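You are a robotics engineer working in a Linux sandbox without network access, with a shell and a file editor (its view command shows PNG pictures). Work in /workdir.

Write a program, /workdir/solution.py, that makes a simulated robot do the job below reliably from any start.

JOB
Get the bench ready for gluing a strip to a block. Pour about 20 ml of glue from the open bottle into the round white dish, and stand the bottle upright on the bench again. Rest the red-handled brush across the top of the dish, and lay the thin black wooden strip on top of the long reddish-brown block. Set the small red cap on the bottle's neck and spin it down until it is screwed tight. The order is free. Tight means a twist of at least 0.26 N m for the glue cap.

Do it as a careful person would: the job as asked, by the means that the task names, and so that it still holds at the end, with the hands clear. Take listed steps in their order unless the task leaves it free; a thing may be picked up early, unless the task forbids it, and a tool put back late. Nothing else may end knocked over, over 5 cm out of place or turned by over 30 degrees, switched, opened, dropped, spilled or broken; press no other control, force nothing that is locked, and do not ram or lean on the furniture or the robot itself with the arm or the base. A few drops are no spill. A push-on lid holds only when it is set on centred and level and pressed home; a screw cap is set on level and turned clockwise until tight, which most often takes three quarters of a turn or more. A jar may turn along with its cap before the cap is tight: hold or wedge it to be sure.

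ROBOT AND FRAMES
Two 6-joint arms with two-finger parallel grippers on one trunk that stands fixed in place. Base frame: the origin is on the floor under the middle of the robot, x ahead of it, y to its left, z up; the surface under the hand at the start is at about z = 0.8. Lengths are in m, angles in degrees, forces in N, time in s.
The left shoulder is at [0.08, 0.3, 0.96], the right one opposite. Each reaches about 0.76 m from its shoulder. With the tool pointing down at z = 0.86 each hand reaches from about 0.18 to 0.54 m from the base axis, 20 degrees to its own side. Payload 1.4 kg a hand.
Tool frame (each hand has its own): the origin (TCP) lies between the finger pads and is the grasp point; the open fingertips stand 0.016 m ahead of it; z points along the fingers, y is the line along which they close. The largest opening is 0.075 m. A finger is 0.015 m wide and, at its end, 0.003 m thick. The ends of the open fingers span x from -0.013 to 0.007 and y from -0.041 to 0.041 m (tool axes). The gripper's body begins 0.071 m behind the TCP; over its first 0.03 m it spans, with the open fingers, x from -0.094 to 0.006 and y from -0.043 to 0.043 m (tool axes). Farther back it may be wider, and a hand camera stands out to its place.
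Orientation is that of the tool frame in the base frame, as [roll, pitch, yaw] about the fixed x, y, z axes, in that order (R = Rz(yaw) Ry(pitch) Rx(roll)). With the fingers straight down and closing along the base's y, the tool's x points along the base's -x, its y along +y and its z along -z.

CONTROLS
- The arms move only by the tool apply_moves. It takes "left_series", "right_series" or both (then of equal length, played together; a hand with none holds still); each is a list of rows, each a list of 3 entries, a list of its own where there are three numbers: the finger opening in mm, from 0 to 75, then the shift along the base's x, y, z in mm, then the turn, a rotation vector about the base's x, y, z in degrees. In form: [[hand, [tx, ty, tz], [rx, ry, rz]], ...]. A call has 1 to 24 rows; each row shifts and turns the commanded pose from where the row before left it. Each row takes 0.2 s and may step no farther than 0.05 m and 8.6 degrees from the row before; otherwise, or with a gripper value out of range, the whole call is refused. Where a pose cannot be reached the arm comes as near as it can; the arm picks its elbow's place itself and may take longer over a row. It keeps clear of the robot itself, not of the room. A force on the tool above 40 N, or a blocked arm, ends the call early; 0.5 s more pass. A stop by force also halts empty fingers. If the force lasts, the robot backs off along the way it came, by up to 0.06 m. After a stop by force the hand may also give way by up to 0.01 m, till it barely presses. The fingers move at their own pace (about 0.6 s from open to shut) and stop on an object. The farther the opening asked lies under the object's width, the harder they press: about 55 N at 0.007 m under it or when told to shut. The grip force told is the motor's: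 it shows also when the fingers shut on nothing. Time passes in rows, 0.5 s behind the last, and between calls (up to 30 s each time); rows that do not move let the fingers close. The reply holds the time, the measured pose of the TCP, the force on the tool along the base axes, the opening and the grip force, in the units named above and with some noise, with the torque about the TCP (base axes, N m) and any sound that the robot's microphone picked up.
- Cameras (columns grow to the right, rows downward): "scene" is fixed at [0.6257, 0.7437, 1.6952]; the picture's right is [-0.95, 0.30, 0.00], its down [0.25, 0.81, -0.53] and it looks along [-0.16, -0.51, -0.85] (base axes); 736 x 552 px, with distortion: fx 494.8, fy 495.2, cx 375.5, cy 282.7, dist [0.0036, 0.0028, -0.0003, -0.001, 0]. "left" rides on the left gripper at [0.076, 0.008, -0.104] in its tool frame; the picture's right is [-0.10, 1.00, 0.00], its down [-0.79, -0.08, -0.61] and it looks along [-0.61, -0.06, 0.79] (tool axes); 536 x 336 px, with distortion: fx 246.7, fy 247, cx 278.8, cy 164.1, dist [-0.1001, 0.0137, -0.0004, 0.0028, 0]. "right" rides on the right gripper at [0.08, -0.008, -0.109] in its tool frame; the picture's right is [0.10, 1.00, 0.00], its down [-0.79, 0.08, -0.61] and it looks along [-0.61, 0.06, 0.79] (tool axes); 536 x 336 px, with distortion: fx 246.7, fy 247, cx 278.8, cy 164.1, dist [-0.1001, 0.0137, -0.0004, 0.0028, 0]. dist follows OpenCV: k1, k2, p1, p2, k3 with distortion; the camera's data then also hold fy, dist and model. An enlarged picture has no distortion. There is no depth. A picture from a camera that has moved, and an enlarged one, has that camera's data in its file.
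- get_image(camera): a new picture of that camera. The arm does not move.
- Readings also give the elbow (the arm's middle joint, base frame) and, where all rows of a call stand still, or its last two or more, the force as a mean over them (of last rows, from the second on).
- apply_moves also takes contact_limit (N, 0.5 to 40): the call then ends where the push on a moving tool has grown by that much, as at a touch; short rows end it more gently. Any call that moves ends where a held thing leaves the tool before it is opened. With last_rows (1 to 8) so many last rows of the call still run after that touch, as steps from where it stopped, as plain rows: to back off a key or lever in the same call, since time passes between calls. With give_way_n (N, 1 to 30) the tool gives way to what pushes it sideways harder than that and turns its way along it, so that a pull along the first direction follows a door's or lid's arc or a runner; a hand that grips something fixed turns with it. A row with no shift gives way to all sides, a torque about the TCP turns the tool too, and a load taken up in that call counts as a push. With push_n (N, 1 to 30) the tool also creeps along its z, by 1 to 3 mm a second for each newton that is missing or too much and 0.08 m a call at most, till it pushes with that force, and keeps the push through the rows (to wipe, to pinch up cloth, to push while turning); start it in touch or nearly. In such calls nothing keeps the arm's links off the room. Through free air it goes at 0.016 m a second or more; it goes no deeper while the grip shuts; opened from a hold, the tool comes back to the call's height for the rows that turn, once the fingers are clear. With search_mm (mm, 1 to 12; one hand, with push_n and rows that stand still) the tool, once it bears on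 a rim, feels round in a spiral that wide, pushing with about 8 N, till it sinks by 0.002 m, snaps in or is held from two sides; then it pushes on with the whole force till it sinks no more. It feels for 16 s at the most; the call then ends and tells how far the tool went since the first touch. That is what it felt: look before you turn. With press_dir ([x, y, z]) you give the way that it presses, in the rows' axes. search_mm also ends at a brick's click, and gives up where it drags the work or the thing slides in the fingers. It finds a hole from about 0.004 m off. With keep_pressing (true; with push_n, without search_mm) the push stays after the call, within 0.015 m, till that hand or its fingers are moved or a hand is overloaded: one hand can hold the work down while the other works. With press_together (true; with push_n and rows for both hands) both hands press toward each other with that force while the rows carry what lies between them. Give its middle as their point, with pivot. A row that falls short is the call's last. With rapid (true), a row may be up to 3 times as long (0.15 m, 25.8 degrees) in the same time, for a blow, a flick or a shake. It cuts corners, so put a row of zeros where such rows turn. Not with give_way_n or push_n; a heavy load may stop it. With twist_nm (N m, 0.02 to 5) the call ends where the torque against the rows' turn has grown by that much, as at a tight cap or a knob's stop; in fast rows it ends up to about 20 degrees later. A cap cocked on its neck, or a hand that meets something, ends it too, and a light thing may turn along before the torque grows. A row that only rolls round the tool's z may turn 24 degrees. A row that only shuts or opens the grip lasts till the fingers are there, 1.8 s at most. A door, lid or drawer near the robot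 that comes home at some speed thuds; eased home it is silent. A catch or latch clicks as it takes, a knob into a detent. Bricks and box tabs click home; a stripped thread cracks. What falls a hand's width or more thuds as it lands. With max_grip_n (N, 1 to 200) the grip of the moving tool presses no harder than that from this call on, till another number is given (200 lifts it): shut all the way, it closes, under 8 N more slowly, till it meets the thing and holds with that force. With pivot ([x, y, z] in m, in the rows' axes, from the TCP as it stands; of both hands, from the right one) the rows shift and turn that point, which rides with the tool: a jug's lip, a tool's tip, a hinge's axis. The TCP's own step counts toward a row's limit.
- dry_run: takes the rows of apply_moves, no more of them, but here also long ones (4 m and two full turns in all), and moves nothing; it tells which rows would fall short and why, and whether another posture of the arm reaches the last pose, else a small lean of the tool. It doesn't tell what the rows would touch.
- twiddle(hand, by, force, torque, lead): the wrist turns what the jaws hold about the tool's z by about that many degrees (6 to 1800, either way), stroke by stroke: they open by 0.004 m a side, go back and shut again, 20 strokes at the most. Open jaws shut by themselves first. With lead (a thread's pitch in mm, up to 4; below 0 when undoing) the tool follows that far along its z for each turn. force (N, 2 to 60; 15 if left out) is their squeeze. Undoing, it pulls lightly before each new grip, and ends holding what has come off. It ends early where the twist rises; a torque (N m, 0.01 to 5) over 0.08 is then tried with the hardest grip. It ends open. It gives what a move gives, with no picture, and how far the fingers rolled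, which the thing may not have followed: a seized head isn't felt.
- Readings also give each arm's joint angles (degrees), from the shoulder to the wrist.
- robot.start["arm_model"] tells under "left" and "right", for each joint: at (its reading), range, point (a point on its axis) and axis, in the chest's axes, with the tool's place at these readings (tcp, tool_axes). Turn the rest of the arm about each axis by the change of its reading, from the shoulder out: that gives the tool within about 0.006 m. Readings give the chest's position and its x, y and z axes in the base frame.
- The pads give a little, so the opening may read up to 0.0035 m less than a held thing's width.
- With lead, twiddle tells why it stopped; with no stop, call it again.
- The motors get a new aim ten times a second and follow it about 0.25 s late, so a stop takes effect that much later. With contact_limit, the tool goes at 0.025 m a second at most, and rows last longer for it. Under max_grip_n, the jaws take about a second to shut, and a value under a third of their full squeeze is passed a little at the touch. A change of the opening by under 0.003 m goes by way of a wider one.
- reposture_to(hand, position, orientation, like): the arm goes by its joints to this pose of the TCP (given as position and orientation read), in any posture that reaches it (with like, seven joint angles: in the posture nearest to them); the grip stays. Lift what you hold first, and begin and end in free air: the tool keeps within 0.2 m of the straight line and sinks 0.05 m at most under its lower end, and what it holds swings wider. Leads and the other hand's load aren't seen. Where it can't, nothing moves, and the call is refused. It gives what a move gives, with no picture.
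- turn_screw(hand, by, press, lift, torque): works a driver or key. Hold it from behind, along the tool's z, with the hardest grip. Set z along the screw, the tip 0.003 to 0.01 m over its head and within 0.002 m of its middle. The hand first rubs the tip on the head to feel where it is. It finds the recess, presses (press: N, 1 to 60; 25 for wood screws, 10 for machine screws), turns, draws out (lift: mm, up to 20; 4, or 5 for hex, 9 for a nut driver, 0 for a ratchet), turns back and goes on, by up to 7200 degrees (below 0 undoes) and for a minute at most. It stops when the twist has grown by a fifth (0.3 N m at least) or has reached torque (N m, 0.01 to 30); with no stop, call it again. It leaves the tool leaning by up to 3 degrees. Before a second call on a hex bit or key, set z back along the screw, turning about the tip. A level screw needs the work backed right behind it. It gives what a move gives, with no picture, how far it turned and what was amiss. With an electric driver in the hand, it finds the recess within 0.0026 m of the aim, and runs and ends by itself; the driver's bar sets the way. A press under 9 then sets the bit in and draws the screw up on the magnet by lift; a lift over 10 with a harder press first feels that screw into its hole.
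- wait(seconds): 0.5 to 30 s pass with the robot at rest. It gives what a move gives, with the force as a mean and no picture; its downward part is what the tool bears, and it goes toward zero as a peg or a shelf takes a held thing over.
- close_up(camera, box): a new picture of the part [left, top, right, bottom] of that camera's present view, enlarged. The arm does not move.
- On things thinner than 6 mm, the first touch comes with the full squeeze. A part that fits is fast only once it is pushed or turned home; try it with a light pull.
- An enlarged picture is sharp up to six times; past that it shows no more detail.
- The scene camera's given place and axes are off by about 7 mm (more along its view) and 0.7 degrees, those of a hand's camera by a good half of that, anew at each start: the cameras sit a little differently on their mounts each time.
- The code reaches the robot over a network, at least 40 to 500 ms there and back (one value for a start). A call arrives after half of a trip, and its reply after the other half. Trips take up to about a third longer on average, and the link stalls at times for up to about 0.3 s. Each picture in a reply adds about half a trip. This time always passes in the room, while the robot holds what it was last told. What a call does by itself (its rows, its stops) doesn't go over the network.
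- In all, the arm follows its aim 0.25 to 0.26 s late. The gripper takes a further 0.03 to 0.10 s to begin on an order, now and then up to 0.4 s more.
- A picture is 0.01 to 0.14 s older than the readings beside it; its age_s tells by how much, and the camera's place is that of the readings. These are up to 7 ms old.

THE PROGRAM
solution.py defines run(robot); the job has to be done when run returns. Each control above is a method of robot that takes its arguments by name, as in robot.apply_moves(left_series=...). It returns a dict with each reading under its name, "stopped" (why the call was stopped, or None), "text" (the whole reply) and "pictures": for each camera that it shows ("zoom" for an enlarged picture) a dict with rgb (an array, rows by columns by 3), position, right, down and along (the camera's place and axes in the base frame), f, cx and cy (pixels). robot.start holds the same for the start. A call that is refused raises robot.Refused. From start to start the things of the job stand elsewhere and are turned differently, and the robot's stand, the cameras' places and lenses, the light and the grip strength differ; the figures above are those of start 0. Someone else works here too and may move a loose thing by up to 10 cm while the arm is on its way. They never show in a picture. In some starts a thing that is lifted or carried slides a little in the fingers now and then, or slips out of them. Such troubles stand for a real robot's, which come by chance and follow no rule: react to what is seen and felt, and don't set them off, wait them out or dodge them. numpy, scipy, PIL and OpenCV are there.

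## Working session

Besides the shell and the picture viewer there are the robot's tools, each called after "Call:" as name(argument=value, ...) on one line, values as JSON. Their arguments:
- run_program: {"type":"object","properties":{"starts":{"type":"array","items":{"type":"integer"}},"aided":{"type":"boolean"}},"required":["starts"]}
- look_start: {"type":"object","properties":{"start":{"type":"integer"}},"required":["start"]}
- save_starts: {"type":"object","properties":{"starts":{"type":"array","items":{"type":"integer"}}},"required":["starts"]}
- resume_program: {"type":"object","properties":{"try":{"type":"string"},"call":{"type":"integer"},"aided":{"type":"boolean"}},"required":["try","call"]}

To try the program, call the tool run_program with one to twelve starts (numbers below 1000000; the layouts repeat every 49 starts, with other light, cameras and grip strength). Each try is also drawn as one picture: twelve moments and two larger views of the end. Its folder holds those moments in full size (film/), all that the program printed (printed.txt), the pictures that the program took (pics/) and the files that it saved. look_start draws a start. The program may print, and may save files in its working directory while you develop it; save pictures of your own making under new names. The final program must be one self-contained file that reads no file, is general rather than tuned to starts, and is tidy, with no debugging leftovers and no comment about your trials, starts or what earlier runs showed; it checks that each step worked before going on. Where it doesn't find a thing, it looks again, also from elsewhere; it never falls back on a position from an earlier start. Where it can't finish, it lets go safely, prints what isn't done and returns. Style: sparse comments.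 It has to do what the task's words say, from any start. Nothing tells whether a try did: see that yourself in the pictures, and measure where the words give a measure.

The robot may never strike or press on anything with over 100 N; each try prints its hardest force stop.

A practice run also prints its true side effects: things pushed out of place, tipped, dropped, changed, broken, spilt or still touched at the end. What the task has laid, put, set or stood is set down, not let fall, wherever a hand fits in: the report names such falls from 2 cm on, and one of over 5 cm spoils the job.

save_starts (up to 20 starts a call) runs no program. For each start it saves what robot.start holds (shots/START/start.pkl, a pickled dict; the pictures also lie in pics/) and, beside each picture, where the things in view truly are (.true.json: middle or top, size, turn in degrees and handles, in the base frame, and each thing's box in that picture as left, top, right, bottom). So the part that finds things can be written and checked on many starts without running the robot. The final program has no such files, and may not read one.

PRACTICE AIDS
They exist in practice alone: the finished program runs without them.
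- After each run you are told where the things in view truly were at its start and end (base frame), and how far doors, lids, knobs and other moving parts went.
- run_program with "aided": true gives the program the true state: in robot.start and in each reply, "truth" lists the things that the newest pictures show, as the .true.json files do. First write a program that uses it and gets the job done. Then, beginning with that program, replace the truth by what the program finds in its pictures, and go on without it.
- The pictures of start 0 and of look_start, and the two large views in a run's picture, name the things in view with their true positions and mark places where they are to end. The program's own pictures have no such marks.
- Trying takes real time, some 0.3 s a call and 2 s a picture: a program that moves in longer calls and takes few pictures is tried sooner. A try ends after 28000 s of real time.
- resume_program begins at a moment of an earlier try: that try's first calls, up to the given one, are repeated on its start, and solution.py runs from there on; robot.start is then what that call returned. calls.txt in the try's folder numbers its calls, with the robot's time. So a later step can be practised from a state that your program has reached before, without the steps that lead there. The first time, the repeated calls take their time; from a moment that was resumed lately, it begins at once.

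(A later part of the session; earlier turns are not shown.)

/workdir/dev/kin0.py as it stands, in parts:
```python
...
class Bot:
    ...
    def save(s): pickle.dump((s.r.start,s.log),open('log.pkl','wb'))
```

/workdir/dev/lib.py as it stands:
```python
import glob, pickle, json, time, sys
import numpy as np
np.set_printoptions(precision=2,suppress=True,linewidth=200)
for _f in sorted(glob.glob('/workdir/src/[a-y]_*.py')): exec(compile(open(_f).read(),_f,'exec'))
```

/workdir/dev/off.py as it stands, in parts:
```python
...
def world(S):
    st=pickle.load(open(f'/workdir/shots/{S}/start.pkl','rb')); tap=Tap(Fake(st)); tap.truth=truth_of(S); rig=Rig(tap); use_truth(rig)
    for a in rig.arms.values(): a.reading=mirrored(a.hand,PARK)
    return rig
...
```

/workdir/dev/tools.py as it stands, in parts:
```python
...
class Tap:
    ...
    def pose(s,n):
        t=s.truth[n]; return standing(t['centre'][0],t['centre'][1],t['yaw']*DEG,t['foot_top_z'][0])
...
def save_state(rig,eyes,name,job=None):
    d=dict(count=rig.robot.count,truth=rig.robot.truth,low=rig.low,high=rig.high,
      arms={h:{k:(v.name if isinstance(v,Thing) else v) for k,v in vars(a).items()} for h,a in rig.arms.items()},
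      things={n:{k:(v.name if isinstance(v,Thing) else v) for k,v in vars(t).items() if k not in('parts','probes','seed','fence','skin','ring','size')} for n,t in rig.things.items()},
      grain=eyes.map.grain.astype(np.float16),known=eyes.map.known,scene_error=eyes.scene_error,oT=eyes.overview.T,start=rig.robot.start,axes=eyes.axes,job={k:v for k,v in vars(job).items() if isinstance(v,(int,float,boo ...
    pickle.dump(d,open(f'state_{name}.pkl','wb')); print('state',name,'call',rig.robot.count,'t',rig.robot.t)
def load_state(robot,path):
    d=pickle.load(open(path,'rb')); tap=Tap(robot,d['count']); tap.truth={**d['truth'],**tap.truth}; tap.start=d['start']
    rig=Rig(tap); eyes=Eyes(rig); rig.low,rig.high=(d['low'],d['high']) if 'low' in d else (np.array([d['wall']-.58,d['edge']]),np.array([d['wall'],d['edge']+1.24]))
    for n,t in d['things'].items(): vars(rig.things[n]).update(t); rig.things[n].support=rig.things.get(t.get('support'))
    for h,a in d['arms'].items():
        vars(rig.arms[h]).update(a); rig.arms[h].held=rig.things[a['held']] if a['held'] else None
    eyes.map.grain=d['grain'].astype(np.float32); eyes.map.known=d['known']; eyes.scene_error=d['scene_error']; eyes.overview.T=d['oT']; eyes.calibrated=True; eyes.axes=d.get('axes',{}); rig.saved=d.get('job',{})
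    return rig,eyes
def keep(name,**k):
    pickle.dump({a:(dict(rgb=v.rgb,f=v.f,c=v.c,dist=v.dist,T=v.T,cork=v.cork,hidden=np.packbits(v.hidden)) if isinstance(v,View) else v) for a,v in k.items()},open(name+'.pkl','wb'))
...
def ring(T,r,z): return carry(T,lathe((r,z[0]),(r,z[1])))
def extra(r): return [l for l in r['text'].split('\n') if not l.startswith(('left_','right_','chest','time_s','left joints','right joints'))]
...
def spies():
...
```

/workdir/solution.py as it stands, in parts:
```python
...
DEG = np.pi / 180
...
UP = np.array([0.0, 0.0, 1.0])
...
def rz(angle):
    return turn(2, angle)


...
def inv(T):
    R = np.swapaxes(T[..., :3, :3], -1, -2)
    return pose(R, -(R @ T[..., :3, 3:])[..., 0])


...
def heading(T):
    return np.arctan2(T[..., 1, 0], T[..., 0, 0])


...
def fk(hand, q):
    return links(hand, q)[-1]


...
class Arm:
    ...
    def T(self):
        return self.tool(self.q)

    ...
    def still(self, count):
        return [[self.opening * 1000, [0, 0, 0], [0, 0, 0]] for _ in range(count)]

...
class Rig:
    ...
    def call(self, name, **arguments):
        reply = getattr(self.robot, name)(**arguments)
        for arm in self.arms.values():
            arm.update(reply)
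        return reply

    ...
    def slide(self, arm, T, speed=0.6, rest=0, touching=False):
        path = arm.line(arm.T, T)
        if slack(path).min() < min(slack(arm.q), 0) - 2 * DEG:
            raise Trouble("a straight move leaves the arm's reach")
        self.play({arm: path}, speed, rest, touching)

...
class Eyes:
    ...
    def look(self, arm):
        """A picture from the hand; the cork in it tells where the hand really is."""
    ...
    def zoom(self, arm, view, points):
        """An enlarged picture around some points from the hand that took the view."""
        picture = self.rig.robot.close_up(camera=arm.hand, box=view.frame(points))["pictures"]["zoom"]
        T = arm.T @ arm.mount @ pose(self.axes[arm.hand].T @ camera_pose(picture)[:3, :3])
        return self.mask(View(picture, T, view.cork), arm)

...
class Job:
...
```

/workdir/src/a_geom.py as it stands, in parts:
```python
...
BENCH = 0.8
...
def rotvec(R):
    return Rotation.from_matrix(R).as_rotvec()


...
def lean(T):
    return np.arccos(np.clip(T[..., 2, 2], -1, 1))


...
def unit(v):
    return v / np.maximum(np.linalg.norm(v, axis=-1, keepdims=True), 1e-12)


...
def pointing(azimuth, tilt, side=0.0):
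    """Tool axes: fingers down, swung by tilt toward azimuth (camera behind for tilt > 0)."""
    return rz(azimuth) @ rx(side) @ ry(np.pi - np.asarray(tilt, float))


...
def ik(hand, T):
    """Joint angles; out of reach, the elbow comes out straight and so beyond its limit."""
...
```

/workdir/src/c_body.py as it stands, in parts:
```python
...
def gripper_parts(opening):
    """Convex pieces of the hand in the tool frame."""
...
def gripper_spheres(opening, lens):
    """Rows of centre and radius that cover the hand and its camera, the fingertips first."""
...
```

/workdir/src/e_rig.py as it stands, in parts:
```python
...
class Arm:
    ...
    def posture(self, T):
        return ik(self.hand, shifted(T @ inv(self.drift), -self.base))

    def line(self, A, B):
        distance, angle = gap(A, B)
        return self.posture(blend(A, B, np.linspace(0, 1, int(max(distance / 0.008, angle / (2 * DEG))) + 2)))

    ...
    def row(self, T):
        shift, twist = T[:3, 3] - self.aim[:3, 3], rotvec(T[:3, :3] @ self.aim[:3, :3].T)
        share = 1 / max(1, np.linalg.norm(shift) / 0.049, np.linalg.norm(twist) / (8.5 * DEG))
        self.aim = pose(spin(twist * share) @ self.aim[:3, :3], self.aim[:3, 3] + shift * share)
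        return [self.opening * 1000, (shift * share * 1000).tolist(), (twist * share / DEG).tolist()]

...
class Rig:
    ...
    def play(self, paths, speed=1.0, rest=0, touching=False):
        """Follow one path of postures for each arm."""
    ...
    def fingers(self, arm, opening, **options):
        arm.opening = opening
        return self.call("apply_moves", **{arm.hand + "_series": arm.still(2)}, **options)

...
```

Call:
resume_program(try="022_start1", call=45, aided=true)

```text
start 1: the program ran to its end; ended at 117 s after 38 calls; force stops 0; side effects: glue/cap is still touched; picture: runs/023_start1/film.png
truly, at the start (base frame, m): glue bottle middle [0.423, 0.109, 0.857], turned 100.0 degrees; glue dish middle [0.639, -0.141, 0.817], turned -142.0 degrees; cork-faced assembly bench top [0.54, 0.07, 0.8], turned -180.0 degrees; glue brush middle [0.545, 0.365, 0.808], turned 62.0 degrees; ebony strip middle [0.388, -0.087, 0.803], turned 82.0 degrees; mahogany block middle [0.379, -0.267, 0.809], turned -96.0 degrees; glue cap middle [0.469, 0.17, 0.812], turned -180.0 degrees; felt buffing block middle [0.639, 0.19, 0.815], turned -180.0 degrees
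truly, at the end (base frame, m): glue bottle middle [0.424, 0.109, 0.857], turned 99.0 degrees; glue dish middle [0.639, -0.141, 0.817], turned -142.0 degrees; cork-faced assembly bench top [0.54, 0.07, 0.8], turned -180.0 degrees; glue brush middle [0.545, 0.365, 0.808], turned 62.0 degrees; ebony strip middle [0.388, -0.087, 0.803], turned 82.0 degrees; mahogany block middle [0.379, -0.267, 0.809], turned -96.0 degrees; glue cap middle [0.419, 0.108, 0.926], turned -175.0 degrees; felt buffing block middle [0.639, 0.19, 0.815], turned -180.0 degrees
65.0
0.117 47 [ -0.3  -0.7 119.3] 65 F [2.67, -1.4, 0.47] M [0.03, 0.02, 0.01] cap [0.423, 0.109, 0.932] -115.0 0 b [0.423, 0.109, 0.857] 100.0 0 
0.114 49 [ -0.3  -0.4 115.9] 65 F [3.05, -1.62, 1.17] M [0.03, 0.07, 0.07] cap [0.423, 0.109, 0.928] -115.0 0 b [0.423, 0.109, 0.857] 100.0 0 
0.111 51 [  0.4  -0.2 115.9] 65 F [0.95, -0.88, 0.9] M [0.02, 0.02, 0.01] cap [0.423, 0.109, 0.928] -115.0 0 b [0.423, 0.109, 0.857] 100.0 0 
0.108 53 [  2.   -0.8 113.8] 65 F [3.67, -1.18, 3.36] M [0.09, 0.01, -0.03] cap [0.425, 0.109, 0.926] -115.0 0 b [0.423, 0.109, 0.857] 100.0 0 
0.105 55 [  2.   -1.  113.8] 65 F [-1.86, 0.82, 3.99] M [0.12, 0.05, 0.05] cap [0.425, 0.109, 0.926] -115.0 1 b [0.423, 0.109, 0.857] 100.0 0 
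0.102 57 [  2.   -1.2 113.8] 65 F [4.13, -1.21, 7.49] M [0.15, 0.09, 0.02] cap [0.425, 0.109, 0.926] -115.0 1 b [0.423, 0.109, 0.857] 100.0 0 
0.099 59 [  2.1  -1.2 113.9] 65 F [-1.01, 0.89, 6.45] M [0.13, 0.07, -0.01] cap [0.425, 0.109, 0.926] -115.0 1 b [0.423, 0.109, 0.857] 100.0 0 
0.096 61 [  2.2  -1.5 113.9] 65 F [2.04, -0.22, 9.64] M [0.22, 0.12, -0.01] cap [0.425, 0.108, 0.926] -115.0 1 b [0.423, 0.109, 0.857] 100.0 0 
0.093 63 [  2.4  -2.  114. ] 65 F [2.8, 0.07, 10.47] M [0.22, 0.09, 0.01] cap [0.425, 0.108, 0.926] -115.0 2 b [0.423, 0.109, 0.857] 100.0 0 
0.09 65 [  2.6  -2.4 114.1] 65 F [0.37, 1.23, 10.97] M [0.23, 0.12, 0.0] cap [0.425, 0.108, 0.926] -115.0 2 b [0.423, 0.108, 0.857] 100.0 0 
0.087 67 [  2.8  -3.1 114.1] 65 F [3.43, -0.26, 13.81] M [0.29, 0.09, -0.01] cap [0.425, 0.107, 0.926] -115.0 3 b [0.423, 0.108, 0.857] 100.0 0 
state down call 69 t 97.3
10 71 [  1.5  -4.6 114.1] 55 F [-5.77, 2.34, 7.01] M [0.16, 0.08, 0.05] cap [0.424, 0.105, 0.926] -125.0 2 b [0.423, 0.108, 0.857] 100.0 0 
20 73 [  0.4  -5.4 114.2] 45 F [-4.21, 1.33, 7.34] M [0.21, 0.08, 0.06] cap [0.423, 0.105, 0.926] -135.0 2 b [0.423, 0.108, 0.857] 99.0 0 
30 75 [ -1.1  -5.9 114.1] 35 F [-5.03, 1.91, 6.98] M [0.13, 0.03, 0.04] cap [0.422, 0.104, 0.926] -145.0 2 b [0.423, 0.108, 0.857] 99.0 0 
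40 77 [ -2.3  -5.8 114.1] 25 F [-4.51, 1.51, 6.83] M [0.13, -0.06, 0.06] cap [0.42, 0.104, 0.926] -155.0 2 b [0.423, 0.108, 0.857] 99.0 0 
50 79 [ -2.5  -4.7 114.1] 15 F [-4.24, 2.09, 7.26] M [0.15, 0.05, 0.04] cap [0.42, 0.106, 0.926] -165.0 2 b [0.423, 0.108, 0.857] 99.0 0 
60 81 [ -3.6  -2.7 113.8] 5 F [-7.64, 3.1, 5.72] M [0.08, -0.1, 0.05] cap [0.419, 0.108, 0.926] -175.0 1 b [0.424, 0.109, 0.857] 99.0 0 
2.95 times; it has an f, cx and cy of its own
```

```bash
cd /workdir; cat > dev/xc.py <<'EOF'
def capsetup(robot,path):
    global rig,eyes,tap,job,H,L,R,b,c,at,rep,pic
    spies(); rig,eyes=load_state(robot,path); tap=rig.robot; job=Job(rig,eyes); H=job.hands
    L,R=rig.arms['left'],rig.arms['right']; b,c=job.bottle,job.cap
    def at(a,h): return b.T@pose(rz(a),h*UP)@inv(L.hold)
    def rep(tag,look=True):
        r=tap.last
        if look: eyes.look(L)
        tb,tc=tap.truth['bottle'],tap.truth['cap']; T=L.T@L.hold
        print(tag,tap.count,((T[:3,3]-b.place)*1000).round(1),round(heading(T)/DEG),'F',r.get('left_mean force',r['left_ft_force']),'M',r['left_moment'],'w',L.width,'cap',tc['centre'],tc['yaw'],tc['tilt'],'b',tb['centre'],tb['yaw'],tb['tilt'],extra(r)[:3] if r.get('stopped') or 'ound' in r['text'] else '')
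    def pic(n):
        v=eyes.look(L); keep(n,v=v,z=eyes.zoom(L,v,np.vstack([ring(b.T,30,(70,114)),ring(c.T,16,(0,24))])),b=b.T,c=c.T)
EOF
cat > dev/build.sh <<'EOF'
#!/bin/bash
# build.sh [experiment]: solution.py = src parts (+ dev tools + experiment)
cd /workdir
if [ -z "$1" ]; then cat src/[a-z]_*.py > solution.py; else cat src/[a-y]_*.py dev/tools.py dev/xc.py dev/$1.py > solution.py; fi
python -m py_compile solution.py
EOF
cat > dev/x12.py <<'EOF'
def run(robot):
    capsetup(robot,'/workdir/runs/022_start1/state_hover.pkl'); a=65*DEG
    for h in (.117,.114,.111,.108):
        rig.slide(L,at(a,h),.12,rest=3,touching=True)
    rep('rim')
    r=rig.call('apply_moves',left_series=L.still(3),push_n=8,search_mm=4); print(extra(r)); rep('search'); print((L.aim-fk('left',L.reading))[:3,3]*1000)
    pic('down'); save_state(rig,eyes,'down')
EOF
dev/build.sh x12
```

```text
(no output)
```

Call:
resume_program(try="022_start1", call=45, aided=true)

```text
start 1: the program ran to its end; ended at 94 s after 9 calls; force stops 0; side effects: glue/cap is still touched; picture: runs/024_start1/film.png
truly, at the start (base frame, m): glue bottle middle [0.423, 0.109, 0.857], turned 100.0 degrees; glue dish middle [0.639, -0.141, 0.817], turned -142.0 degrees; cork-faced assembly bench top [0.54, 0.07, 0.8], turned -180.0 degrees; glue brush middle [0.545, 0.365, 0.808], turned 62.0 degrees; ebony strip middle [0.388, -0.087, 0.803], turned 82.0 degrees; mahogany block middle [0.379, -0.267, 0.809], turned -96.0 degrees; glue cap middle [0.469, 0.17, 0.812], turned -180.0 degrees; felt buffing block middle [0.639, 0.19, 0.815], turned -180.0 degrees
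truly, at the end (base frame, m): glue bottle middle [0.423, 0.108, 0.857], turned 100.0 degrees; glue dish middle [0.639, -0.141, 0.817], turned -142.0 degrees; cork-faced assembly bench top [0.54, 0.07, 0.8], turned -180.0 degrees; glue brush middle [0.545, 0.365, 0.808], turned 62.0 degrees; ebony strip middle [0.388, -0.087, 0.803], turned 82.0 degrees; mahogany block middle [0.379, -0.267, 0.809], turned -96.0 degrees; glue cap middle [0.425, 0.108, 0.927], turned -115.0 degrees; felt buffing block middle [0.639, 0.19, 0.815], turned -180.0 degrees
rim 50 [  1.2  -1.3 113.8] 65 F [4.54, -1.98, 2.52] M [0.06, 0.01, 0.01] w 0.0277 cap [0.424, 0.108, 0.926] -115.0 0 b [0.423, 0.109, 0.857] 99.0 0 
['the left tool went since the first touch: [0.0005, -0.0002, 0.0008]']
search 52 [  2.6  -2.9 114.7] 65 F [0.25, 0.58, 10.0] M [0.15, 0.05, -0.01] w 0.0277 cap [0.425, 0.108, 0.927] -115.0 6 b [0.423, 0.108, 0.857] 100.0 0 
[ 0.88  1.56 -2.79]
state down call 54 t 92.8
```

```bash
cd /workdir; cat > dev/x12.py <<'EOF'
def run(robot):
    capsetup(robot,'/workdir/runs/022_start1/state_hover.pkl'); a=65*DEG
    def j(tag,T): print(tag,((L.T@L.hold)[:3,3]-b.place)*1000,'err',(L.posture(T)-L.q)/DEG,'lead',(ik('left',L.aim)-L.reading)/DEG)
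    for h in (.135,.13,.125,.121,.118,.116,.1155,.1155):
        rig.slide(L,at(a,h),.12,rest=1); j(h,at(a,h))
    rep('hover')
    for h in (.113,.11,.107,.104,.101):
        rig.slide(L,at(a,h),.12,rest=2,touching=True); j(h,at(a,h)); rep(h,False)
    pic('down'); save_state(rig,eyes,'down')
EOF
dev/build.sh x12
```

```text
(no output)
```

Call:
resume_program(try="022_start1", call=45, aided=true)

```text
start 1: the program ran to its end; ended at 88 s after 16 calls; force stops 0; side effects: glue/cap is still touched; picture: runs/025_start1/film.png
truly, at the start (base frame, m): glue bottle middle [0.423, 0.109, 0.857], turned 100.0 degrees; glue dish middle [0.639, -0.141, 0.817], turned -142.0 degrees; cork-faced assembly bench top [0.54, 0.07, 0.8], turned -180.0 degrees; glue brush middle [0.545, 0.365, 0.808], turned 62.0 degrees; ebony strip middle [0.388, -0.087, 0.803], turned 82.0 degrees; mahogany block middle [0.379, -0.267, 0.809], turned -96.0 degrees; glue cap middle [0.469, 0.17, 0.812], turned -180.0 degrees; felt buffing block middle [0.639, 0.19, 0.815], turned -180.0 degrees
truly, at the end (base frame, m): glue bottle middle [0.423, 0.109, 0.857], turned 100.0 degrees; glue dish middle [0.639, -0.141, 0.817], turned -142.0 degrees; cork-faced assembly bench top [0.54, 0.07, 0.8], turned -180.0 degrees; glue brush middle [0.545, 0.365, 0.808], turned 62.0 degrees; ebony strip middle [0.388, -0.087, 0.803], turned 82.0 degrees; mahogany block middle [0.379, -0.267, 0.809], turned -96.0 degrees; glue cap middle [0.422, 0.109, 0.912], turned -115.0 degrees; felt buffing block middle [0.639, 0.19, 0.815], turned -180.0 degrees
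0.135 [  0.65  -0.67 136.87] err [ 0.02 -0.19  0.69 -0.46 -0.08 -0.1 ] lead [ 0.06 -0.34 -0.49  0.04 -0.28 -0.5 ]
0.13 [ -1.32   0.62 129.15] err [-0.05  0.05 -0.27 -0.04 -0.06 -0.08] lead [-0.13 -0.2  -0.31 -0.2  -0.61 -0.67]
0.125 [  0.39  -0.3  126.38] err [ 0.03 -0.1   0.47 -0.34  0.01 -0.09] lead [-0.15  0.58  0.29 -0.52 -0.51 -0.69]
0.121 [  0.29  -0.65 123.29] err [ 0.04  0.09  0.36 -0.3  -0.07  0.13] lead [-0.04  0.09  0.46 -0.65 -0.43 -0.53]
0.118 [ -0.21   0.05 117.19] err [ 0.04 -0.04 -0.11  0.06  0.08  0.13] lead [ 0.01  0.83  0.16 -0.44 -0.49 -0.19]
0.116 [ -0.7   -0.23 115.14] err [-0.04  0.01 -0.24  0.12 -0.23  0.03] lead [-0.06  0.28 -0.02 -0.35 -0.44 -0.23]
0.1155 [ -0.24  -0.31 115.06] err [ 0.   -0.03 -0.07  0.05 -0.11 -0.02] lead [-0.14  0.34 -0.63 -0.14 -0.87 -0.38]
0.1155 [  0.28   0.11 115.84] err [ 0.12 -0.    0.13 -0.07  0.32  0.02] lead [ 0.03  0.14 -0.32 -0.16 -0.47 -0.42]
hover 54 [  0.5   0.2 115.9] 65 F [-2.2, 0.9, -1.6] M [0.0, -0.05, -0.06] w 0.0277 cap [0.423, 0.11, 0.928] -115.0 0 b [0.423, 0.109, 0.857] 100.0 0 
0.113 [ -0.33   0.16 111.08] err [-0.03 -0.   -0.44  0.39 -0.06  0.02] lead [ 0.04  0.83 -0.31 -0.03 -0.19 -0.29]
0.113 55 [ -0.3   0.2 111.1] 65 F [-3.59, 0.92, -0.17] M [0.04, -0.04, -0.01] w 0.0277 cap [0.422, 0.109, 0.924] -115.0 0 b [0.423, 0.109, 0.857] 100.0 0 
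0.11 [  0.09   0.02 109.48] err [-0.07  0.05 -0.21  0.23 -0.14 -0.01] lead [-0.14  0.58 -0.08 -0.19 -0.67 -0.39]
0.11 56 [  0.1   0.  109.5] 65 F [2.4, -0.97, 1.22] M [0.01, 0.03, 0.03] w 0.0277 cap [0.423, 0.109, 0.922] -115.0 0 b [0.423, 0.109, 0.857] 100.0 0 
0.107 [ -0.61  -0.01 105.31] err [ 0.06  0.13 -0.58  0.47  0.05  0.12] lead [-0.06  0.93 -0.45  0.05 -0.6  -0.3 ]
0.107 57 [ -0.6  -0.  105.3] 65 F [-4.15, 1.57, -0.24] M [-0.01, 0.0, 0.02] w 0.0277 cap [0.422, 0.109, 0.918] -115.0 0 b [0.423, 0.109, 0.857] 100.0 0 
0.104 [  0.57  -0.49 104.02] err [ 0.01  0.23 -0.37  0.5  -0.07  0.08] lead [ 0.05  1.06 -0.58  0.08 -0.35 -0.16]
0.104 58 [  0.6  -0.5 104. ] 65 F [-1.95, 0.76, 0.09] M [0.03, 0.0, 0.04] w 0.0277 cap [0.423, 0.109, 0.917] -115.0 0 b [0.423, 0.109, 0.857] 100.0 0 
0.101 [-0.83  0.43 99.59] err [-0.01 -0.   -0.32  0.14  0.01  0.04] lead [-0.03  0.83 -0.18 -0.28 -0.53 -0.25]
0.101 59 [-0.8  0.4 99.6] 65 F [-3.43, 1.58, -0.23] M [0.01, 0.02, -0.03] w 0.0277 cap [0.422, 0.109, 0.912] -115.0 0 b [0.423, 0.109, 0.857] 100.0 0 
state down call 61 t 86.8
```

```bash
cd /workdir; cat > dev/x12.py <<'EOF'
def run(robot):
    capsetup(robot,'/workdir/runs/025_start1/state_down.pkl'); a=65*DEG
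    for h in (.098,.095,.092,.089,.086):
        rig.slide(L,at(a,h),.12,rest=2,touching=True); rep(h,False)
    pic('down'); save_state(rig,eyes,'seated')
    h=(L.T@L.hold)[2,3]-BENCH-.005
    for k in range(1,13):
        rig.slide(L,at(a-k*15*DEG,h),.6,rest=2,touching=True); rep(k*15,False)
    pic('turned'); save_state(rig,eyes,'turned')
EOF
dev/build.sh x12
```

```text
(no output)
```

Call:
resume_program(try="025_start1", call=61, aided=true)

```text
start 1: the program ran to its end; ended at 124 s after 21 calls; force stops 0; side effects: glue/cap is still touched; picture: runs/026_start1/film.png
truly, at the start (base frame, m): glue bottle middle [0.423, 0.109, 0.857], turned 100.0 degrees; glue dish middle [0.639, -0.141, 0.817], turned -142.0 degrees; cork-faced assembly bench top [0.54, 0.07, 0.8], turned -180.0 degrees; glue brush middle [0.545, 0.365, 0.808], turned 62.0 degrees; ebony strip middle [0.388, -0.087, 0.803], turned 82.0 degrees; mahogany block middle [0.379, -0.267, 0.809], turned -96.0 degrees; glue cap middle [0.469, 0.17, 0.812], turned -180.0 degrees; felt buffing block middle [0.639, 0.19, 0.815], turned -180.0 degrees
truly, at the end (base frame, m): glue bottle middle [0.425, 0.105, 0.857], turned -74.0 degrees; glue dish middle [0.639, -0.141, 0.817], turned -142.0 degrees; cork-faced assembly bench top [0.54, 0.07, 0.8], turned -180.0 degrees; glue brush middle [0.545, 0.365, 0.808], turned 62.0 degrees; ebony strip middle [0.388, -0.087, 0.803], turned 82.0 degrees; mahogany block middle [0.379, -0.267, 0.809], turned -96.0 degrees; glue cap middle [0.424, 0.105, 0.909], turned 65.0 degrees; felt buffing block middle [0.639, 0.19, 0.815], turned -180.0 degrees
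 1.72] M [0.01, 0.03, 0.02] w 0.0277 cap [0.422, 0.109, 0.912] -115.0 0 b [0.423, 0.109, 0.857] 100.0 0 
0.095 63 [-1.   0.4 96. ] 65 F [0.91, -0.6, 1.81] M [0.05, -0.02, 0.02] w 0.0277 cap [0.422, 0.11, 0.909] -115.0 0 b [0.421, 0.11, 0.857] 99.0 0 
0.092 64 [-0.8  0.5 95.9] 65 F [1.72, -0.73, 4.28] M [0.11, -0.03, 0.05] w 0.0277 cap [0.422, 0.11, 0.909] -115.0 0 b [0.421, 0.11, 0.857] 99.0 0 
0.089 65 [-0.9  0.1 95.7] 65 F [4.58, -1.69, 6.92] M [0.24, -0.01, 0.03] w 0.0277 cap [0.422, 0.11, 0.909] -115.0 0 b [0.421, 0.11, 0.857] 99.0 0 
0.086 66 [-0.7  0.3 95.6] 65 F [3.5, -1.38, 7.85] M [0.24, 0.0, 0.05] w 0.0277 cap [0.422, 0.11, 0.909] -115.0 0 b [0.422, 0.11, 0.857] 99.0 0 
state seated call 68 t 95.9
15 69 [-2.5  1.3 96.7] 50 F [-6.27, 2.3, 0.16] M [-0.01, 0.02, 0.05] w 0.0277 cap [0.421, 0.111, 0.909] -130.0 0 b [0.421, 0.112, 0.857] 85.0 0 
30 70 [-1.3  2.1 96.7] 35 F [-3.81, 1.44, 1.55] M [0.0, -0.03, 0.06] w 0.0277 cap [0.423, 0.113, 0.909] -145.0 0 b [0.423, 0.113, 0.857] 70.0 0 
45 71 [ 0.5  1.8 96.8] 20 F [-7.26, 3.84, 0.38] M [-0.07, -0.03, 0.06] w 0.0277 cap [0.425, 0.113, 0.909] -159.0 0 b [0.425, 0.113, 0.857] 55.0 0 
60 72 [ 0.5 -0.2 96.7] 5 F [-4.52, 2.13, 0.53] M [0.0, -0.03, 0.08] w 0.0277 cap [0.426, 0.11, 0.908] -174.0 0 b [0.426, 0.11, 0.857] 40.0 0 
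75 73 [ 1.9  0.4 96.7] -9 F [-2.52, 2.13, 2.13] M [-0.02, -0.04, 0.07] w 0.0277 cap [0.427, 0.111, 0.909] 171.0 0 b [0.427, 0.111, 0.857] 27.0 0 
90 74 [ 1.3 -1.8 96.5] -24 F [-3.09, 1.47, 0.89] M [-0.03, -0.01, 0.05] w 0.0277 cap [0.426, 0.108, 0.909] 156.0 0 b [0.427, 0.108, 0.857] 13.0 0 
105 75 [-0.1 -3.1 96.6] -40 F [0.44, -0.22, 3.65] M [0.02, 0.06, 0.06] w 0.0277 cap [0.425, 0.107, 0.908] 141.0 0 b [0.425, 0.107, 0.857] -1.0 0 
120 76 [-0.5 -3.3 96.8] -55 F [7.23, -3.95, 3.28] M [-0.04, 0.07, 0.04] w 0.0277 cap [0.424, 0.106, 0.909] 126.0 0 b [0.424, 0.106, 0.857] -15.0 0 
135 77 [-0.3 -3.3 97.1] -70 F [2.39, -1.17, 1.02] M [-0.07, 0.06, 0.06] w 0.0277 cap [0.424, 0.106, 0.909] 110.0 1 b [0.424, 0.106, 0.857] -30.0 1 
150 78 [ 1.1 -3.2 96.9] -85 F [5.34, -3.59, 2.92] M [-0.08, 0.07, 0.05] w 0.0277 cap [0.425, 0.106, 0.909] 96.0 1 b [0.425, 0.106, 0.857] -44.0 1 
165 79 [ 0.6 -3.8 96.9] -100 F [5.75, -3.41, 3.29] M [-0.1, 0.1, 0.06] w 0.0277 cap [0.424, 0.106, 0.909] 80.0 1 b [0.425, 0.106, 0.857] -59.0 1 
180 80 [ 0.9 -3.8 96.9] -115 F [6.03, -4.32, 3.8] M [-0.09, 0.13, 0.04] w 0.0277 cap [0.424, 0.105, 0.909] 65.0 1 b [0.425, 0.105, 0.857] -74.0 1 
state turned call 82 t 122.5
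```

```bash
cd /workdir; cat > dev/x12.py <<'EOF'
def run(robot):
    capsetup(robot,'/workdir/runs/026_start1/state_seated.pkl'); a=65*DEG
    rig.fingers(L,0,max_grip_n=60)
    for n in (10,15,20,25,25,25,25):
        r=rig.call('apply_moves',left_series=L.still(4)+[[0,[0,0,0],[0,0,-5]]]*4+L.still(2),push_n=n,keep_pressing=True); rep(n,False); print('   lean',lean(L.T@L.hold)/DEG,extra(r))
    pic('turned')
EOF
dev/build.sh x12
cd dev; cat > t16.py <<'EOF'
from off import *
from scipy.spatial import cKDTree, ConvexHull
rig=world(1); L,R=rig.arms.values()
def dense(opening,lens):
    pts=[]; rng=np.random.default_rng(0)
    for part in gripper_parts(opening):
        h=ConvexHull(part)
        for s in h.simplices:
            a,b,c=part[s]; n=int(np.linalg.norm(np.cross(b-a,c-a))/2/6e-6)+3
            u=rng.dirichlet([.7,.7,.7],n); pts.append(u@part[s])
    sp=gripper_spheres(opening,lens)[-5:]
    for s in sp: pts.append(s[:3]+s[3]*unit(rng.normal(size=(300,3))))
    return np.vstack(pts)
A0=dense(.052,R.mount[:3,3]); B0=dense(.04,L.mount[:3,3]); print(len(A0))
ds=np.arange(-180,180,15); print('delta        ',ds)
for t in (-55,-65,62,70,78):
    A=A0@pointing(0,t*DEG).T; h=max(.008-A[:,2].min(),.03); tree=cKDTree(A+[0,0,h]); print('holder',t,'h',round(h*1000))
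    for tc in (-45,-30,-15,0,15,30,45,60,75):
        out=[]
        for d in ds*DEG:
            B=B0@pointing(np.pi+d,tc*DEG).T+[0,0,.112]; B=B[(np.linalg.norm(B[:,:2],axis=1)<.2)]
            out.append(min(tree.query(B[::2],distance_upper_bound=.04)[0].min(),.04)*1000)
        print(f'   cap {tc:4d}  ',' '.join(f'{x:4.0f}' if x>3 else '   .' for x in out))
EOF
python t16.py
```

```text
25524
delta         [-180 -165 -150 -135 -120 -105  -90  -75  -60  -45  -30  -15    0   15   30   45   60   75   90  105  120  135  150  165]
holder -55 h 59
   cap  -45      .    .    .    .    .    .    4   12   15   17   17   18   20   18   17   17   15   12    4    .    .    .    .    .
   cap  -30      .    .    .    .    .    6   13   16   17   17   17   19   21   19   18   17   16   16   12    4    .    .    .    .
   cap  -15      .    .    .    .    .    .    5   15   17   17   18   16   15   16   18   18   14    4    .    .    .    .    .    .
   cap    0      .    .    .    .    .    .    .    .    7   14    9    6    6   10   14    5    .    .    .    .    .    .    .    .
   cap   15      .    .    .    .    .    .    .    .    .    .    .    .    .    .    .    .    .    .    .    .    .    .    .    .
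   cap   30      .    .    .    .    .    .    .    .    .    .    .    .    .    .    .    .    .    .    .    .    .    .    .    .
   cap   45      3    .    .    .    .    .    .    .    .    .    .    .    .    .    .    .    .    .    .    .    .    .    .    4
   cap   60     20   18   14    5    .    .    .    .    .    .    .    .    .    .    .    .    .    .    .    .    6   15   18   18
   cap   75     20   19   20   18   17    6    .    .    .    .    .    .    .    .    .    .    .    .    7   18   17   17   20   19
holder -65 h 74
   cap  -45      .    .    .    .    .    .    .    4    7    8   10   10   11   10   10    9    7    4    .    .    .    .    .    .
   cap  -30      .    .    .    .    .    5    7   10    9   10   10   10   12   10   10   10   10    9    8    5    .    .    .    .
   cap  -15      .    .    .    .    .    6   13   12   11   10   10   11   11   11   10   10   11   12    9    .    .    .    .    .
   cap    0      .    .    .    .    .    5    6   10   11   10   10    .    .    .   10   11   11    7    6    3    .    .    .    .
   cap   15      .    .    .    .    .    5    6    .    .   10    4    .    .    .   10    3    .    5    5    .    .    .    .    .
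   cap   30      .    .    .    .    .    5    5    .    .    .    3    .    .    .    .    .    .    5    5    .    .    .    .    .
   cap   45     11   10    6    .    .    6    5    .    .    .    .    .    .    .    .    .    .    5    6    .    .    4   11   10
   cap   60     11   11   13   15   13    8    6    .    .    .    .    .    .    .    .    .    .    6    7   11   17   16   14   11
   cap   75     12   13   15   16   16   15   10    .    .    .    .    .    .    .    .    .    .    8   13   15   16   16   15   13
holder 62 h 48
   cap  -45      .    .    .    .    .    .    .    .    .    .    .    .    .    .    .    .    .    .    .    .    .    .    .    .
   cap  -30      .    .    .    .    .    .    .    .    .    .    .    .    .    .    .    .    .    .    .    .    .    .    .    .
   cap  -15      .    .    .    .    .    .    .    .    .    .    .    .    .    .    .    .    .    .    .    .    .    .    .    .
   cap    0      .    .    .    .    .    .    .    .    .    .    .    .    .    .    .    .    .    .    .    .    .    .    .    .
   cap   15      .    .    .    .    .    .    .    .    .    .    .    .    .    .    .    .    .    .    .    .    .    .    .    .
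   cap   30      .    .    .    .    .    .    .    .    .    .    .    .    .    .    .    .    .    .    .    .    .    .    .    .
   cap   45      .    .    .    .    .    .    .    .    .    .    .    .    .    .    .    .    .    .    .    .    .    .    .    .
   cap   60      .    .    .    .    .    .    .    .    .    .    .    .    .    .    .    .    .    .    .    .    .    .    .    .
   cap   75      .    .    .    .    .    .    .    .    .    .    .    .    .    .    .    .    .    .    .    .    .    .    .    .
holder 70 h 68
   cap  -45      .    .    .    .    .    .    .    .    .    .    .    .    .    .    .    .    .    .    .    .    .    .    .    .
   cap  -30      .    .    .    .    .    .    .    .    .    .    .    .    .    .    .    .    .    .    .    .    .    .    .    .
   cap  -15      .    .    .    .    .    .    .    .    .    .    .    .    .    .    .    .    .    .    .    .    .    .    .    .
   cap    0      .    .    .    .    .    .    .    .    .    .    .    .    .    .    .    .    .    .    .    .    .    .    .    .
   cap   15      .    .    .    .    .    .    .    .    .    .    .    .    .    .    .    .    .    .    .    .    .    .    .    .
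   cap   30      .    .    .    .    .    .    .    .    .    .    .    .    .    .    .    .    .    .    .    .    .    .    .    .
   cap   45      .    .    .    .    .    .    .    .    .    .    .    .    .    .    .    .    .    .    .    .    .    .    .    .
   cap   60      .    .    .    .    .    .    .    .    .    .    .    .    .    .    .    .    .    .    .    .    .    .    .    .
   cap   75      .    .    .    .    .    .    .    .    .    .    .    .    .    .    .    .    .    .    .    .    .    .    .    .
holder 78 h 88
   cap  -45      .    .    .    .    .    .    .    .    .    .    .    .    .    .    .    .    .    .    .    .    .    .    .    .
   cap  -30      .    .    .    .    .    .    .    .    .    .    .    .    .    .    .    .    .    .    .    .    .    .    .    .
   cap  -15      .    .    .    .    .    .    .    .    .    .    .    .    .    .    .    .    .    .    .    .    .    .    .    .
   cap    0      .    .    .    .    .    .    .    .    .    .    .    .    .    .    .    .    .    .    .    .    .    .    .    .
   cap   15      .    .    .    .    .    .    .    .    .    .    .    .    .    .    .    .    .    .    .    .    .    .    .    .
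   cap   30      .    .    .    .    .    .    .    .    .    .    .    .    .    .    .    .    .    .    .    .    .    .    .    .
   cap   45      .    .    .    .    .    .    .    .    .    .    .    .    .    .    .    .    .    .    .    .    .    .    .    .
   cap   60      .    .    .    .    .    .    .    .    .    .    .    .    .    .    .    .    .    .    .    .    .    .    .    .
   cap   75      .    .    .    .    .    .    .    .    .    .    .    .    .    .    .    .    .    .    .    .    .    .    .    .
```

Call:
resume_program(try="026_start1", call=68, aided=true)

```text
start 1: the program ran to its end; ended at 118 s after 10 calls; force stops 0; side effects: glue/cap is still touched; picture: runs/027_start1/film.png
truly, at the start (base frame, m): glue bottle middle [0.423, 0.109, 0.857], turned 100.0 degrees; glue dish middle [0.639, -0.141, 0.817], turned -142.0 degrees; cork-faced assembly bench top [0.54, 0.07, 0.8], turned -180.0 degrees; glue brush middle [0.545, 0.365, 0.808], turned 62.0 degrees; ebony strip middle [0.388, -0.087, 0.803], turned 82.0 degrees; mahogany block middle [0.379, -0.267, 0.809], turned -96.0 degrees; glue cap middle [0.469, 0.17, 0.812], turned -180.0 degrees; felt buffing block middle [0.639, 0.19, 0.815], turned -180.0 degrees
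truly, at the end (base frame, m): glue bottle middle [0.417, 0.106, 0.858], turned 96.0 degrees; glue dish middle [0.639, -0.141, 0.817], turned -142.0 degrees; cork-faced assembly bench top [0.54, 0.07, 0.8], turned -180.0 degrees; glue brush middle [0.545, 0.365, 0.808], turned 62.0 degrees; ebony strip middle [0.388, -0.087, 0.803], turned 82.0 degrees; mahogany block middle [0.379, -0.267, 0.809], turned -96.0 degrees; glue cap middle [0.412, 0.104, 0.908], turned 105.0 degrees; felt buffing block middle [0.639, 0.19, 0.815], turned -180.0 degrees
10 70 [-2.6 -1.3 95.4] 46 F [-1.5, 0.79, 10.94] M [0.38, 0.08, 0.04] w 0.0275 cap [0.421, 0.11, 0.908] -134.0 0 b [0.421, 0.109, 0.857] 98.0 0 
   lean 0.5588713684706885 []
15 71 [-3.4 -1.2 94.5] 26 F [-1.96, 2.02, 15.59] M [0.34, 0.2, 0.06] w 0.0275 cap [0.42, 0.109, 0.908] -154.0 1 b [0.421, 0.109, 0.857] 98.0 1 
   lean 1.0710568626402759 []
20 72 [-4.3 -1.8 93.8] 6 F [-2.41, 2.82, 20.1] M [0.22, 0.16, 0.05] w 0.0275 cap [0.419, 0.109, 0.908] -174.0 1 b [0.42, 0.109, 0.857] 98.0 1 
   lean 1.6131961727822335 []
25 73 [-5.3 -2.4 93.1] -14 F [-1.22, 1.17, 24.78] M [0.14, 0.26, 0.03] w 0.0275 cap [0.418, 0.108, 0.908] 166.0 2 b [0.419, 0.108, 0.857] 97.0 2 
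   lean 2.3636457177460675 []
25 74 [-6.6 -3.3 93.2] -34 F [-1.88, 0.82, 26.21] M [-0.1, 0.25, 0.01] w 0.0275 cap [0.416, 0.106, 0.908] 146.0 3 b [0.418, 0.107, 0.858] 97.0 3 
   lean 3.4634656634937873 []
25 75 [-7.3 -3.7 93.1] -55 F [-1.94, -0.47, 26.5] M [-0.3, 0.23, 0.02] w 0.0275 cap [0.414, 0.104, 0.908] 125.0 5 b [0.417, 0.106, 0.858] 96.0 4 
   lean 4.632599603629015 []
25 76 [-8.5 -4.5 93. ] -75 F [-1.4, -1.77, 27.14] M [-0.31, 0.45, 0.0] w 0.0275 cap [0.412, 0.104, 0.908] 105.0 6 b [0.416, 0.106, 0.858] 96.0 5 
   lean 5.404959953268403 []
```

```bash
cd /workdir; cat > dev/x12.py <<'EOF'
def jac(hand,q):
    T=fk(hand,q); D=fk(hand,q+1e-5*np.eye(6))
    return np.c_[D[:,:3,3]-T[:3,3],rotvec(D[:,:3,:3]@T[:3,:3].T)]/1e-5
def run(robot):
    capsetup(robot,'/workdir/runs/022_start1/state_hover.pkl'); a=65*DEG
    rng=np.random.default_rng(0); rows=[]; q0=L.posture(at(a,.16)); rig.play({L:L.line(L.T,at(a,.16))},.4,rest=1)
    for k in range(30):
        q=q0+rng.normal(0,1,6)*DEG*[1,.7,1,2,2,2]
        r=rig.call('apply_moves',left_series=[L.row(fk('left',q-L.offset+L.sag))]+L.still(3))
        r=rig.call('wait',seconds=.5)
        tau=jac('left',L.reading)@np.r_[r.get('left_mean force',r['left_ft_force']),r['left_moment']]
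        rows.append(np.r_[ik('left',L.aim)-L.reading,tau])
    rows=np.array(rows); np.save('rows.npy',rows)
    for j in range(6):
        p=np.polyfit(rows[:,j],rows[:,6+j],1); print(j,p,np.corrcoef(rows[:,j],rows[:,6+j])[0,1],np.sort(rows[:,j]/DEG)[[0,2,7,15,22,27,29]])
    print(r['text'])
EOF
dev/build.sh x12
```

```text
(no output)
```

Call:
resume_program(try="022_start1", call=45, aided=true)

```text
start 1: the program ran to its end; ended at 150 s after 61 calls; force stops 0; side effects: glue/cap is still touched; picture: runs/028_start1/film.png
truly, at the start (base frame, m): glue bottle middle [0.423, 0.109, 0.857], turned 100.0 degrees; glue dish middle [0.639, -0.141, 0.817], turned -142.0 degrees; cork-faced assembly bench top [0.54, 0.07, 0.8], turned -180.0 degrees; glue brush middle [0.545, 0.365, 0.808], turned 62.0 degrees; ebony strip middle [0.388, -0.087, 0.803], turned 82.0 degrees; mahogany block middle [0.379, -0.267, 0.809], turned -96.0 degrees; glue cap middle [0.469, 0.17, 0.812], turned -180.0 degrees; felt buffing block middle [0.639, 0.19, 0.815], turned -180.0 degrees
truly, at the end (base frame, m): glue bottle middle [0.423, 0.109, 0.857], turned 100.0 degrees; glue dish middle [0.639, -0.141, 0.817], turned -142.0 degrees; cork-faced assembly bench top [0.54, 0.07, 0.8], turned -180.0 degrees; glue brush middle [0.545, 0.365, 0.808], turned 62.0 degrees; ebony strip middle [0.388, -0.087, 0.803], turned 82.0 degrees; mahogany block middle [0.379, -0.267, 0.809], turned -96.0 degrees; glue cap middle [0.427, 0.128, 0.977], turned -114.0 degrees; felt buffing block middle [0.639, 0.19, 0.815], turned -180.0 degrees
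0 [-32.41  -0.06] -0.519094038632177 [-0.41 -0.35 -0.17 -0.02  0.15  0.22  0.35]
1 [7.2  0.07] 0.1356804336089248 [-0.5  -0.17  0.05  0.42  0.84  1.24  1.37]
2 [-35.66  -0.09] -0.23814751358397812 [-1.07 -0.92 -0.75 -0.43 -0.21  0.22  0.35]
3 [-46.86   0.12] -0.4213909598388648 [-0.8  -0.57 -0.27  0.03  0.21  0.51  0.76]
4 [-1.15 -0.01] -0.052242586829696146 [-0.81 -0.75 -0.58 -0.4  -0.1  -0.06  0.09]
5 [-6.21 -0.03] -0.24313776141498483 [-1.14 -0.86 -0.66 -0.49 -0.16  0.04  0.06]
time_s: 150.2
left_position: [0.4269, 0.1292, 0.9841]
left_orientation: [177.8, 0.6, -95.4]
left_ft_force: [-1.9, 1.6, -2.3]
left_mean force: [-1.98, 1.03, -2.08]
left_moment: [-0.03, -0.05, -0.02]
left_gripper_width: 0.0277
left_gripper_force: 28.5
left_joint angles: [18.9, 30.1, 0.0, 65.4, 86.8, 90.0, 103.6]
left_elbow: [0.2005, 0.2501, 1.1902]
right_position: [0.2632, -0.3492, 1.097]
right_orientation: [175.3, 52.0, 160.7]
right_ft_force: [-1.1, -0.6, 1.8]
right_mean force: [0.18, -0.19, 0.49]
right_moment: [0.01, 0.04, 0.04]
right_gripper_width: 0.075
right_gripper_force: 0.0
right_joint angles: [-15.4, -45.3, 0.0, 117.2, 56.0, 88.4, 2.5]
right_elbow: [-0.1024, -0.2561, 1.1423]
chest position: [-0.0001, 0.0002, 0.96]
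chest axes: [[1.0, 0.0, 0.0], [0.0, 1.0, 0.0], [0.0, 0.0, 1.0]]
```

```bash
cd /workdir; cat >> dev/xc.py <<'EOF'
def jac(hand,q):
    T=fk(hand,q); D=fk(hand,q+1e-5*np.eye(6))
    return np.c_[D[:,:3,3]-T[:3,3],rotvec(D[:,:3,:3]@T[:3,:3].T)]/1e-5
EOF
cat > dev/x12.py <<'EOF'
def run(robot):
    capsetup(robot,'/workdir/runs/026_start1/state_seated.pkl'); a=65*DEG
    rig.fingers(L,0,max_grip_n=60); rows=[]; K=np.array([80,80,80,40,40,20.])
    sag=L.sag.copy()
    def go(a,n,log=True):
        q=L.posture(at(a,.096)); L.sag=sag+jac('left',q)@np.r_[0,0,-n,0,0,0]/K
        rig.slide(L,at(a,.096),.3,rest=3,touching=True); r=tap.last; rep(n,False)
        tau=jac('left',L.reading)@np.r_[r.get('left_mean force',r['left_ft_force']),r['left_moment']]
        print('    lead',(ik('left',L.aim)-L.reading)/DEG,'tau',tau,'err',(q-L.q)/DEG)
    for n in (0,5,10,15,20,25): go(a,n)
    for k in range(1,7): go(a-k*20*DEG,20)
    pic('turned')
EOF
dev/build.sh x12
```

```text
(no output)
```

Call:
resume_program(try="026_start1", call=68, aided=true)

```text
start 1: the program ran to its end; ended at 132 s after 15 calls; force stops 0; side effects: glue/cap is still touched; picture: runs/029_start1/film.png
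truly, at the start (base frame, m): glue bottle middle [0.423, 0.109, 0.857], turned 100.0 degrees; glue dish middle [0.639, -0.141, 0.817], turned -142.0 degrees; cork-faced assembly bench top [0.54, 0.07, 0.8], turned -180.0 degrees; glue brush middle [0.545, 0.365, 0.808], turned 62.0 degrees; ebony strip middle [0.388, -0.087, 0.803], turned 82.0 degrees; mahogany block middle [0.379, -0.267, 0.809], turned -96.0 degrees; glue cap middle [0.469, 0.17, 0.812], turned -180.0 degrees; felt buffing block middle [0.639, 0.19, 0.815], turned -180.0 degrees
truly, at the end (base frame, m): glue bottle middle [0.42, 0.111, 0.857], turned 98.0 degrees; glue dish middle [0.639, -0.141, 0.817], turned -142.0 degrees; cork-faced assembly bench top [0.54, 0.07, 0.8], turned -180.0 degrees; glue brush middle [0.545, 0.365, 0.808], turned 62.0 degrees; ebony strip middle [0.388, -0.087, 0.803], turned 82.0 degrees; mahogany block middle [0.379, -0.267, 0.809], turned -96.0 degrees; glue cap middle [0.42, 0.111, 0.907], turned 126.0 degrees; felt buffing block middle [0.639, 0.19, 0.815], turned -180.0 degrees
.13]
15 73 [-2.8  1.2 94.7] 65 F [-1.48, 1.15, 14.81] M [0.33, -0.28, -0.02] w 0.0273 cap [0.421, 0.111, 0.909] -115.0 1 b [0.421, 0.111, 0.857] 100.0 0 
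    lead [-0.25  5.07  1.88 -0.55 -1.59 -0.73] tau [ 0.12 -5.75 -3.36  0.28  0.28  0.12] err [-0.07  0.03 -0.35 -0.27 -0.09 -0.16]
20 74 [-2.8  1.3 94.2] 65 F [-0.58, 1.22, 19.35] M [0.44, -0.31, 0.04] w 0.0273 cap [0.421, 0.111, 0.909] -115.0 1 b [0.421, 0.111, 0.857] 100.0 1 
    lead [-0.25  5.99  2.79 -0.48 -2.08 -0.81] tau [ 0.37 -7.52 -4.7   0.1   0.35  0.03] err [-0.13 -0.05 -0.35 -0.25 -0.2  -0.23]
25 75 [-3.6  1.7 93.6] 65 F [-1.82, 1.81, 22.33] M [0.52, -0.29, -0.04] w 0.0273 cap [0.421, 0.111, 0.908] -115.0 1 b [0.421, 0.111, 0.857] 100.0 0 
    lead [-0.32  7.3   3.1  -0.04 -2.45 -0.71] tau [ 0.28 -8.54 -5.03  0.46  0.41  0.16] err [-0.14  0.25 -0.95  0.14 -0.19 -0.13]
20 76 [-2.9  1.4 94. ] 45 F [-2.12, 1.54, 18.61] M [0.42, -0.43, 0.08] w 0.0273 cap [0.421, 0.112, 0.908] -134.0 1 b [0.421, 0.111, 0.857] 99.0 1 
    lead [-0.58  6.52  2.22 -0.31 -2.72 -0.18] tau [ 0.24 -7.28 -3.96  0.64  0.36  0.06] err [-0.41  0.05 -0.71 -0.02 -0.79  0.08]
20 77 [-3.3  1.2 94. ] 26 F [-2.71, 2.36, 18.0] M [0.3, -0.5, 0.09] w 0.0273 cap [0.421, 0.111, 0.908] -154.0 1 b [0.421, 0.111, 0.857] 99.0 1 
    lead [-0.62  6.32  2.35 -1.13 -2.74 -0.  ] tau [ 0.44 -7.11 -3.46  1.01  0.25  0.08] err [-0.44 -0.2  -0.39 -0.43 -0.96  0.26]
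20 78 [-3.6  0.8 93.9] 6 F [-2.18, 2.1, 17.26] M [0.04, -0.57, 0.03] w 0.0273 cap [0.421, 0.111, 0.908] -174.0 1 b [0.421, 0.111, 0.857] 99.0 0 
    lead [-0.42  5.97  2.79 -2.   -2.15  0.24] tau [ 0.38 -7.01 -3.4   0.93  0.28  0.11] err [-0.25 -0.58  0.22 -0.97 -0.65  0.5 ]
20 79 [-4.5  1.  93.5] -14 F [0.62, 0.35, 18.32] M [0.01, -0.44, 0.05] w 0.0273 cap [0.42, 0.111, 0.908] 166.0 0 b [0.42, 0.111, 0.857] 98.0 0 
    lead [-0.33  6.39  1.97 -1.76 -1.64  0.4 ] tau [ 0.29 -7.43 -4.14  0.48  0.26 -0.04] err [-0.15 -0.18 -0.5  -0.51 -0.49  0.66]
20 80 [-4.6  1.  93.3] -34 F [-2.02, 1.32, 17.09] M [-0.15, -0.37, 0.05] w 0.0273 cap [0.42, 0.111, 0.907] 146.0 0 b [0.42, 0.111, 0.857] 98.0 0 
    lead [-0.17  5.9   2.72 -2.64 -0.94  0.39] tau [ 0.14 -6.82 -3.15  1.17  0.18 -0.03] err [ 0.   -0.69  0.3  -1.13 -0.19  0.65]
20 81 [-5.1  1.2 93.3] -55 F [3.5, -1.99, 16.97] M [-0.15, -0.16, 0.0] w 0.0273 cap [0.42, 0.111, 0.907] 126.0 0 b [0.42, 0.111, 0.857] 98.0 0 
    lead [-0.04  5.17  2.41 -2.12 -0.29  0.35] tau [-0.06 -6.87 -4.47 -0.2   0.08 -0.  ] err [ 0.14 -0.08 -0.69 -0.41  0.05  0.61]
```

```bash
cd /workdir; cat > dev/x12.py <<'EOF'
def run(robot):
    capsetup(robot,'/workdir/runs/026_start1/state_seated.pkl'); a=65*DEG
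    K=np.array([80,75,85,35,14,10.]); sag=L.sag.copy(); hold=L.hold; n0=22; h=.096; turned=0; hist=[]
    def go(a,n,speed=.5):
        q=L.posture(at(a,h)); L.sag=sag+jac('left',q)@np.r_[0,0,-n,0,0,0]/K
        rig.slide(L,at(a,h),speed,rest=2,touching=True); r=tap.last
        tb,tc=tap.truth['bottle'],tap.truth['cap']; T=L.T@hold
        print(tap.count,round(a/DEG),((T[:3,3]-b.place)*1000).round(1),round(heading(T)/DEG,1),'Fz',r['left_mean force'][2],'Mz',r['left_moment'][2],'cap',tc['yaw'],tc['tilt'],tc['centre'][2],'b',tb['yaw'],tb['tilt'],extra(r)[:3] if r.get('stopped') or 'ound' in r['text'] else '')
    for s in range(5):
        rig.fingers(L,0,max_grip_n=60)
        go(60*DEG,n0)
        for k in range(1,5): go((60-k*30)*DEG,n0)
        go(-60*DEG,0); rig.fingers(L,.04); go(60*DEG,0,1); save_state(rig,eyes,f's{s}')
        if abs(tap.truth['bottle']['yaw']-98)>10: break
    pic('turned')
EOF
dev/build.sh x12
```

```text
(no output)
```

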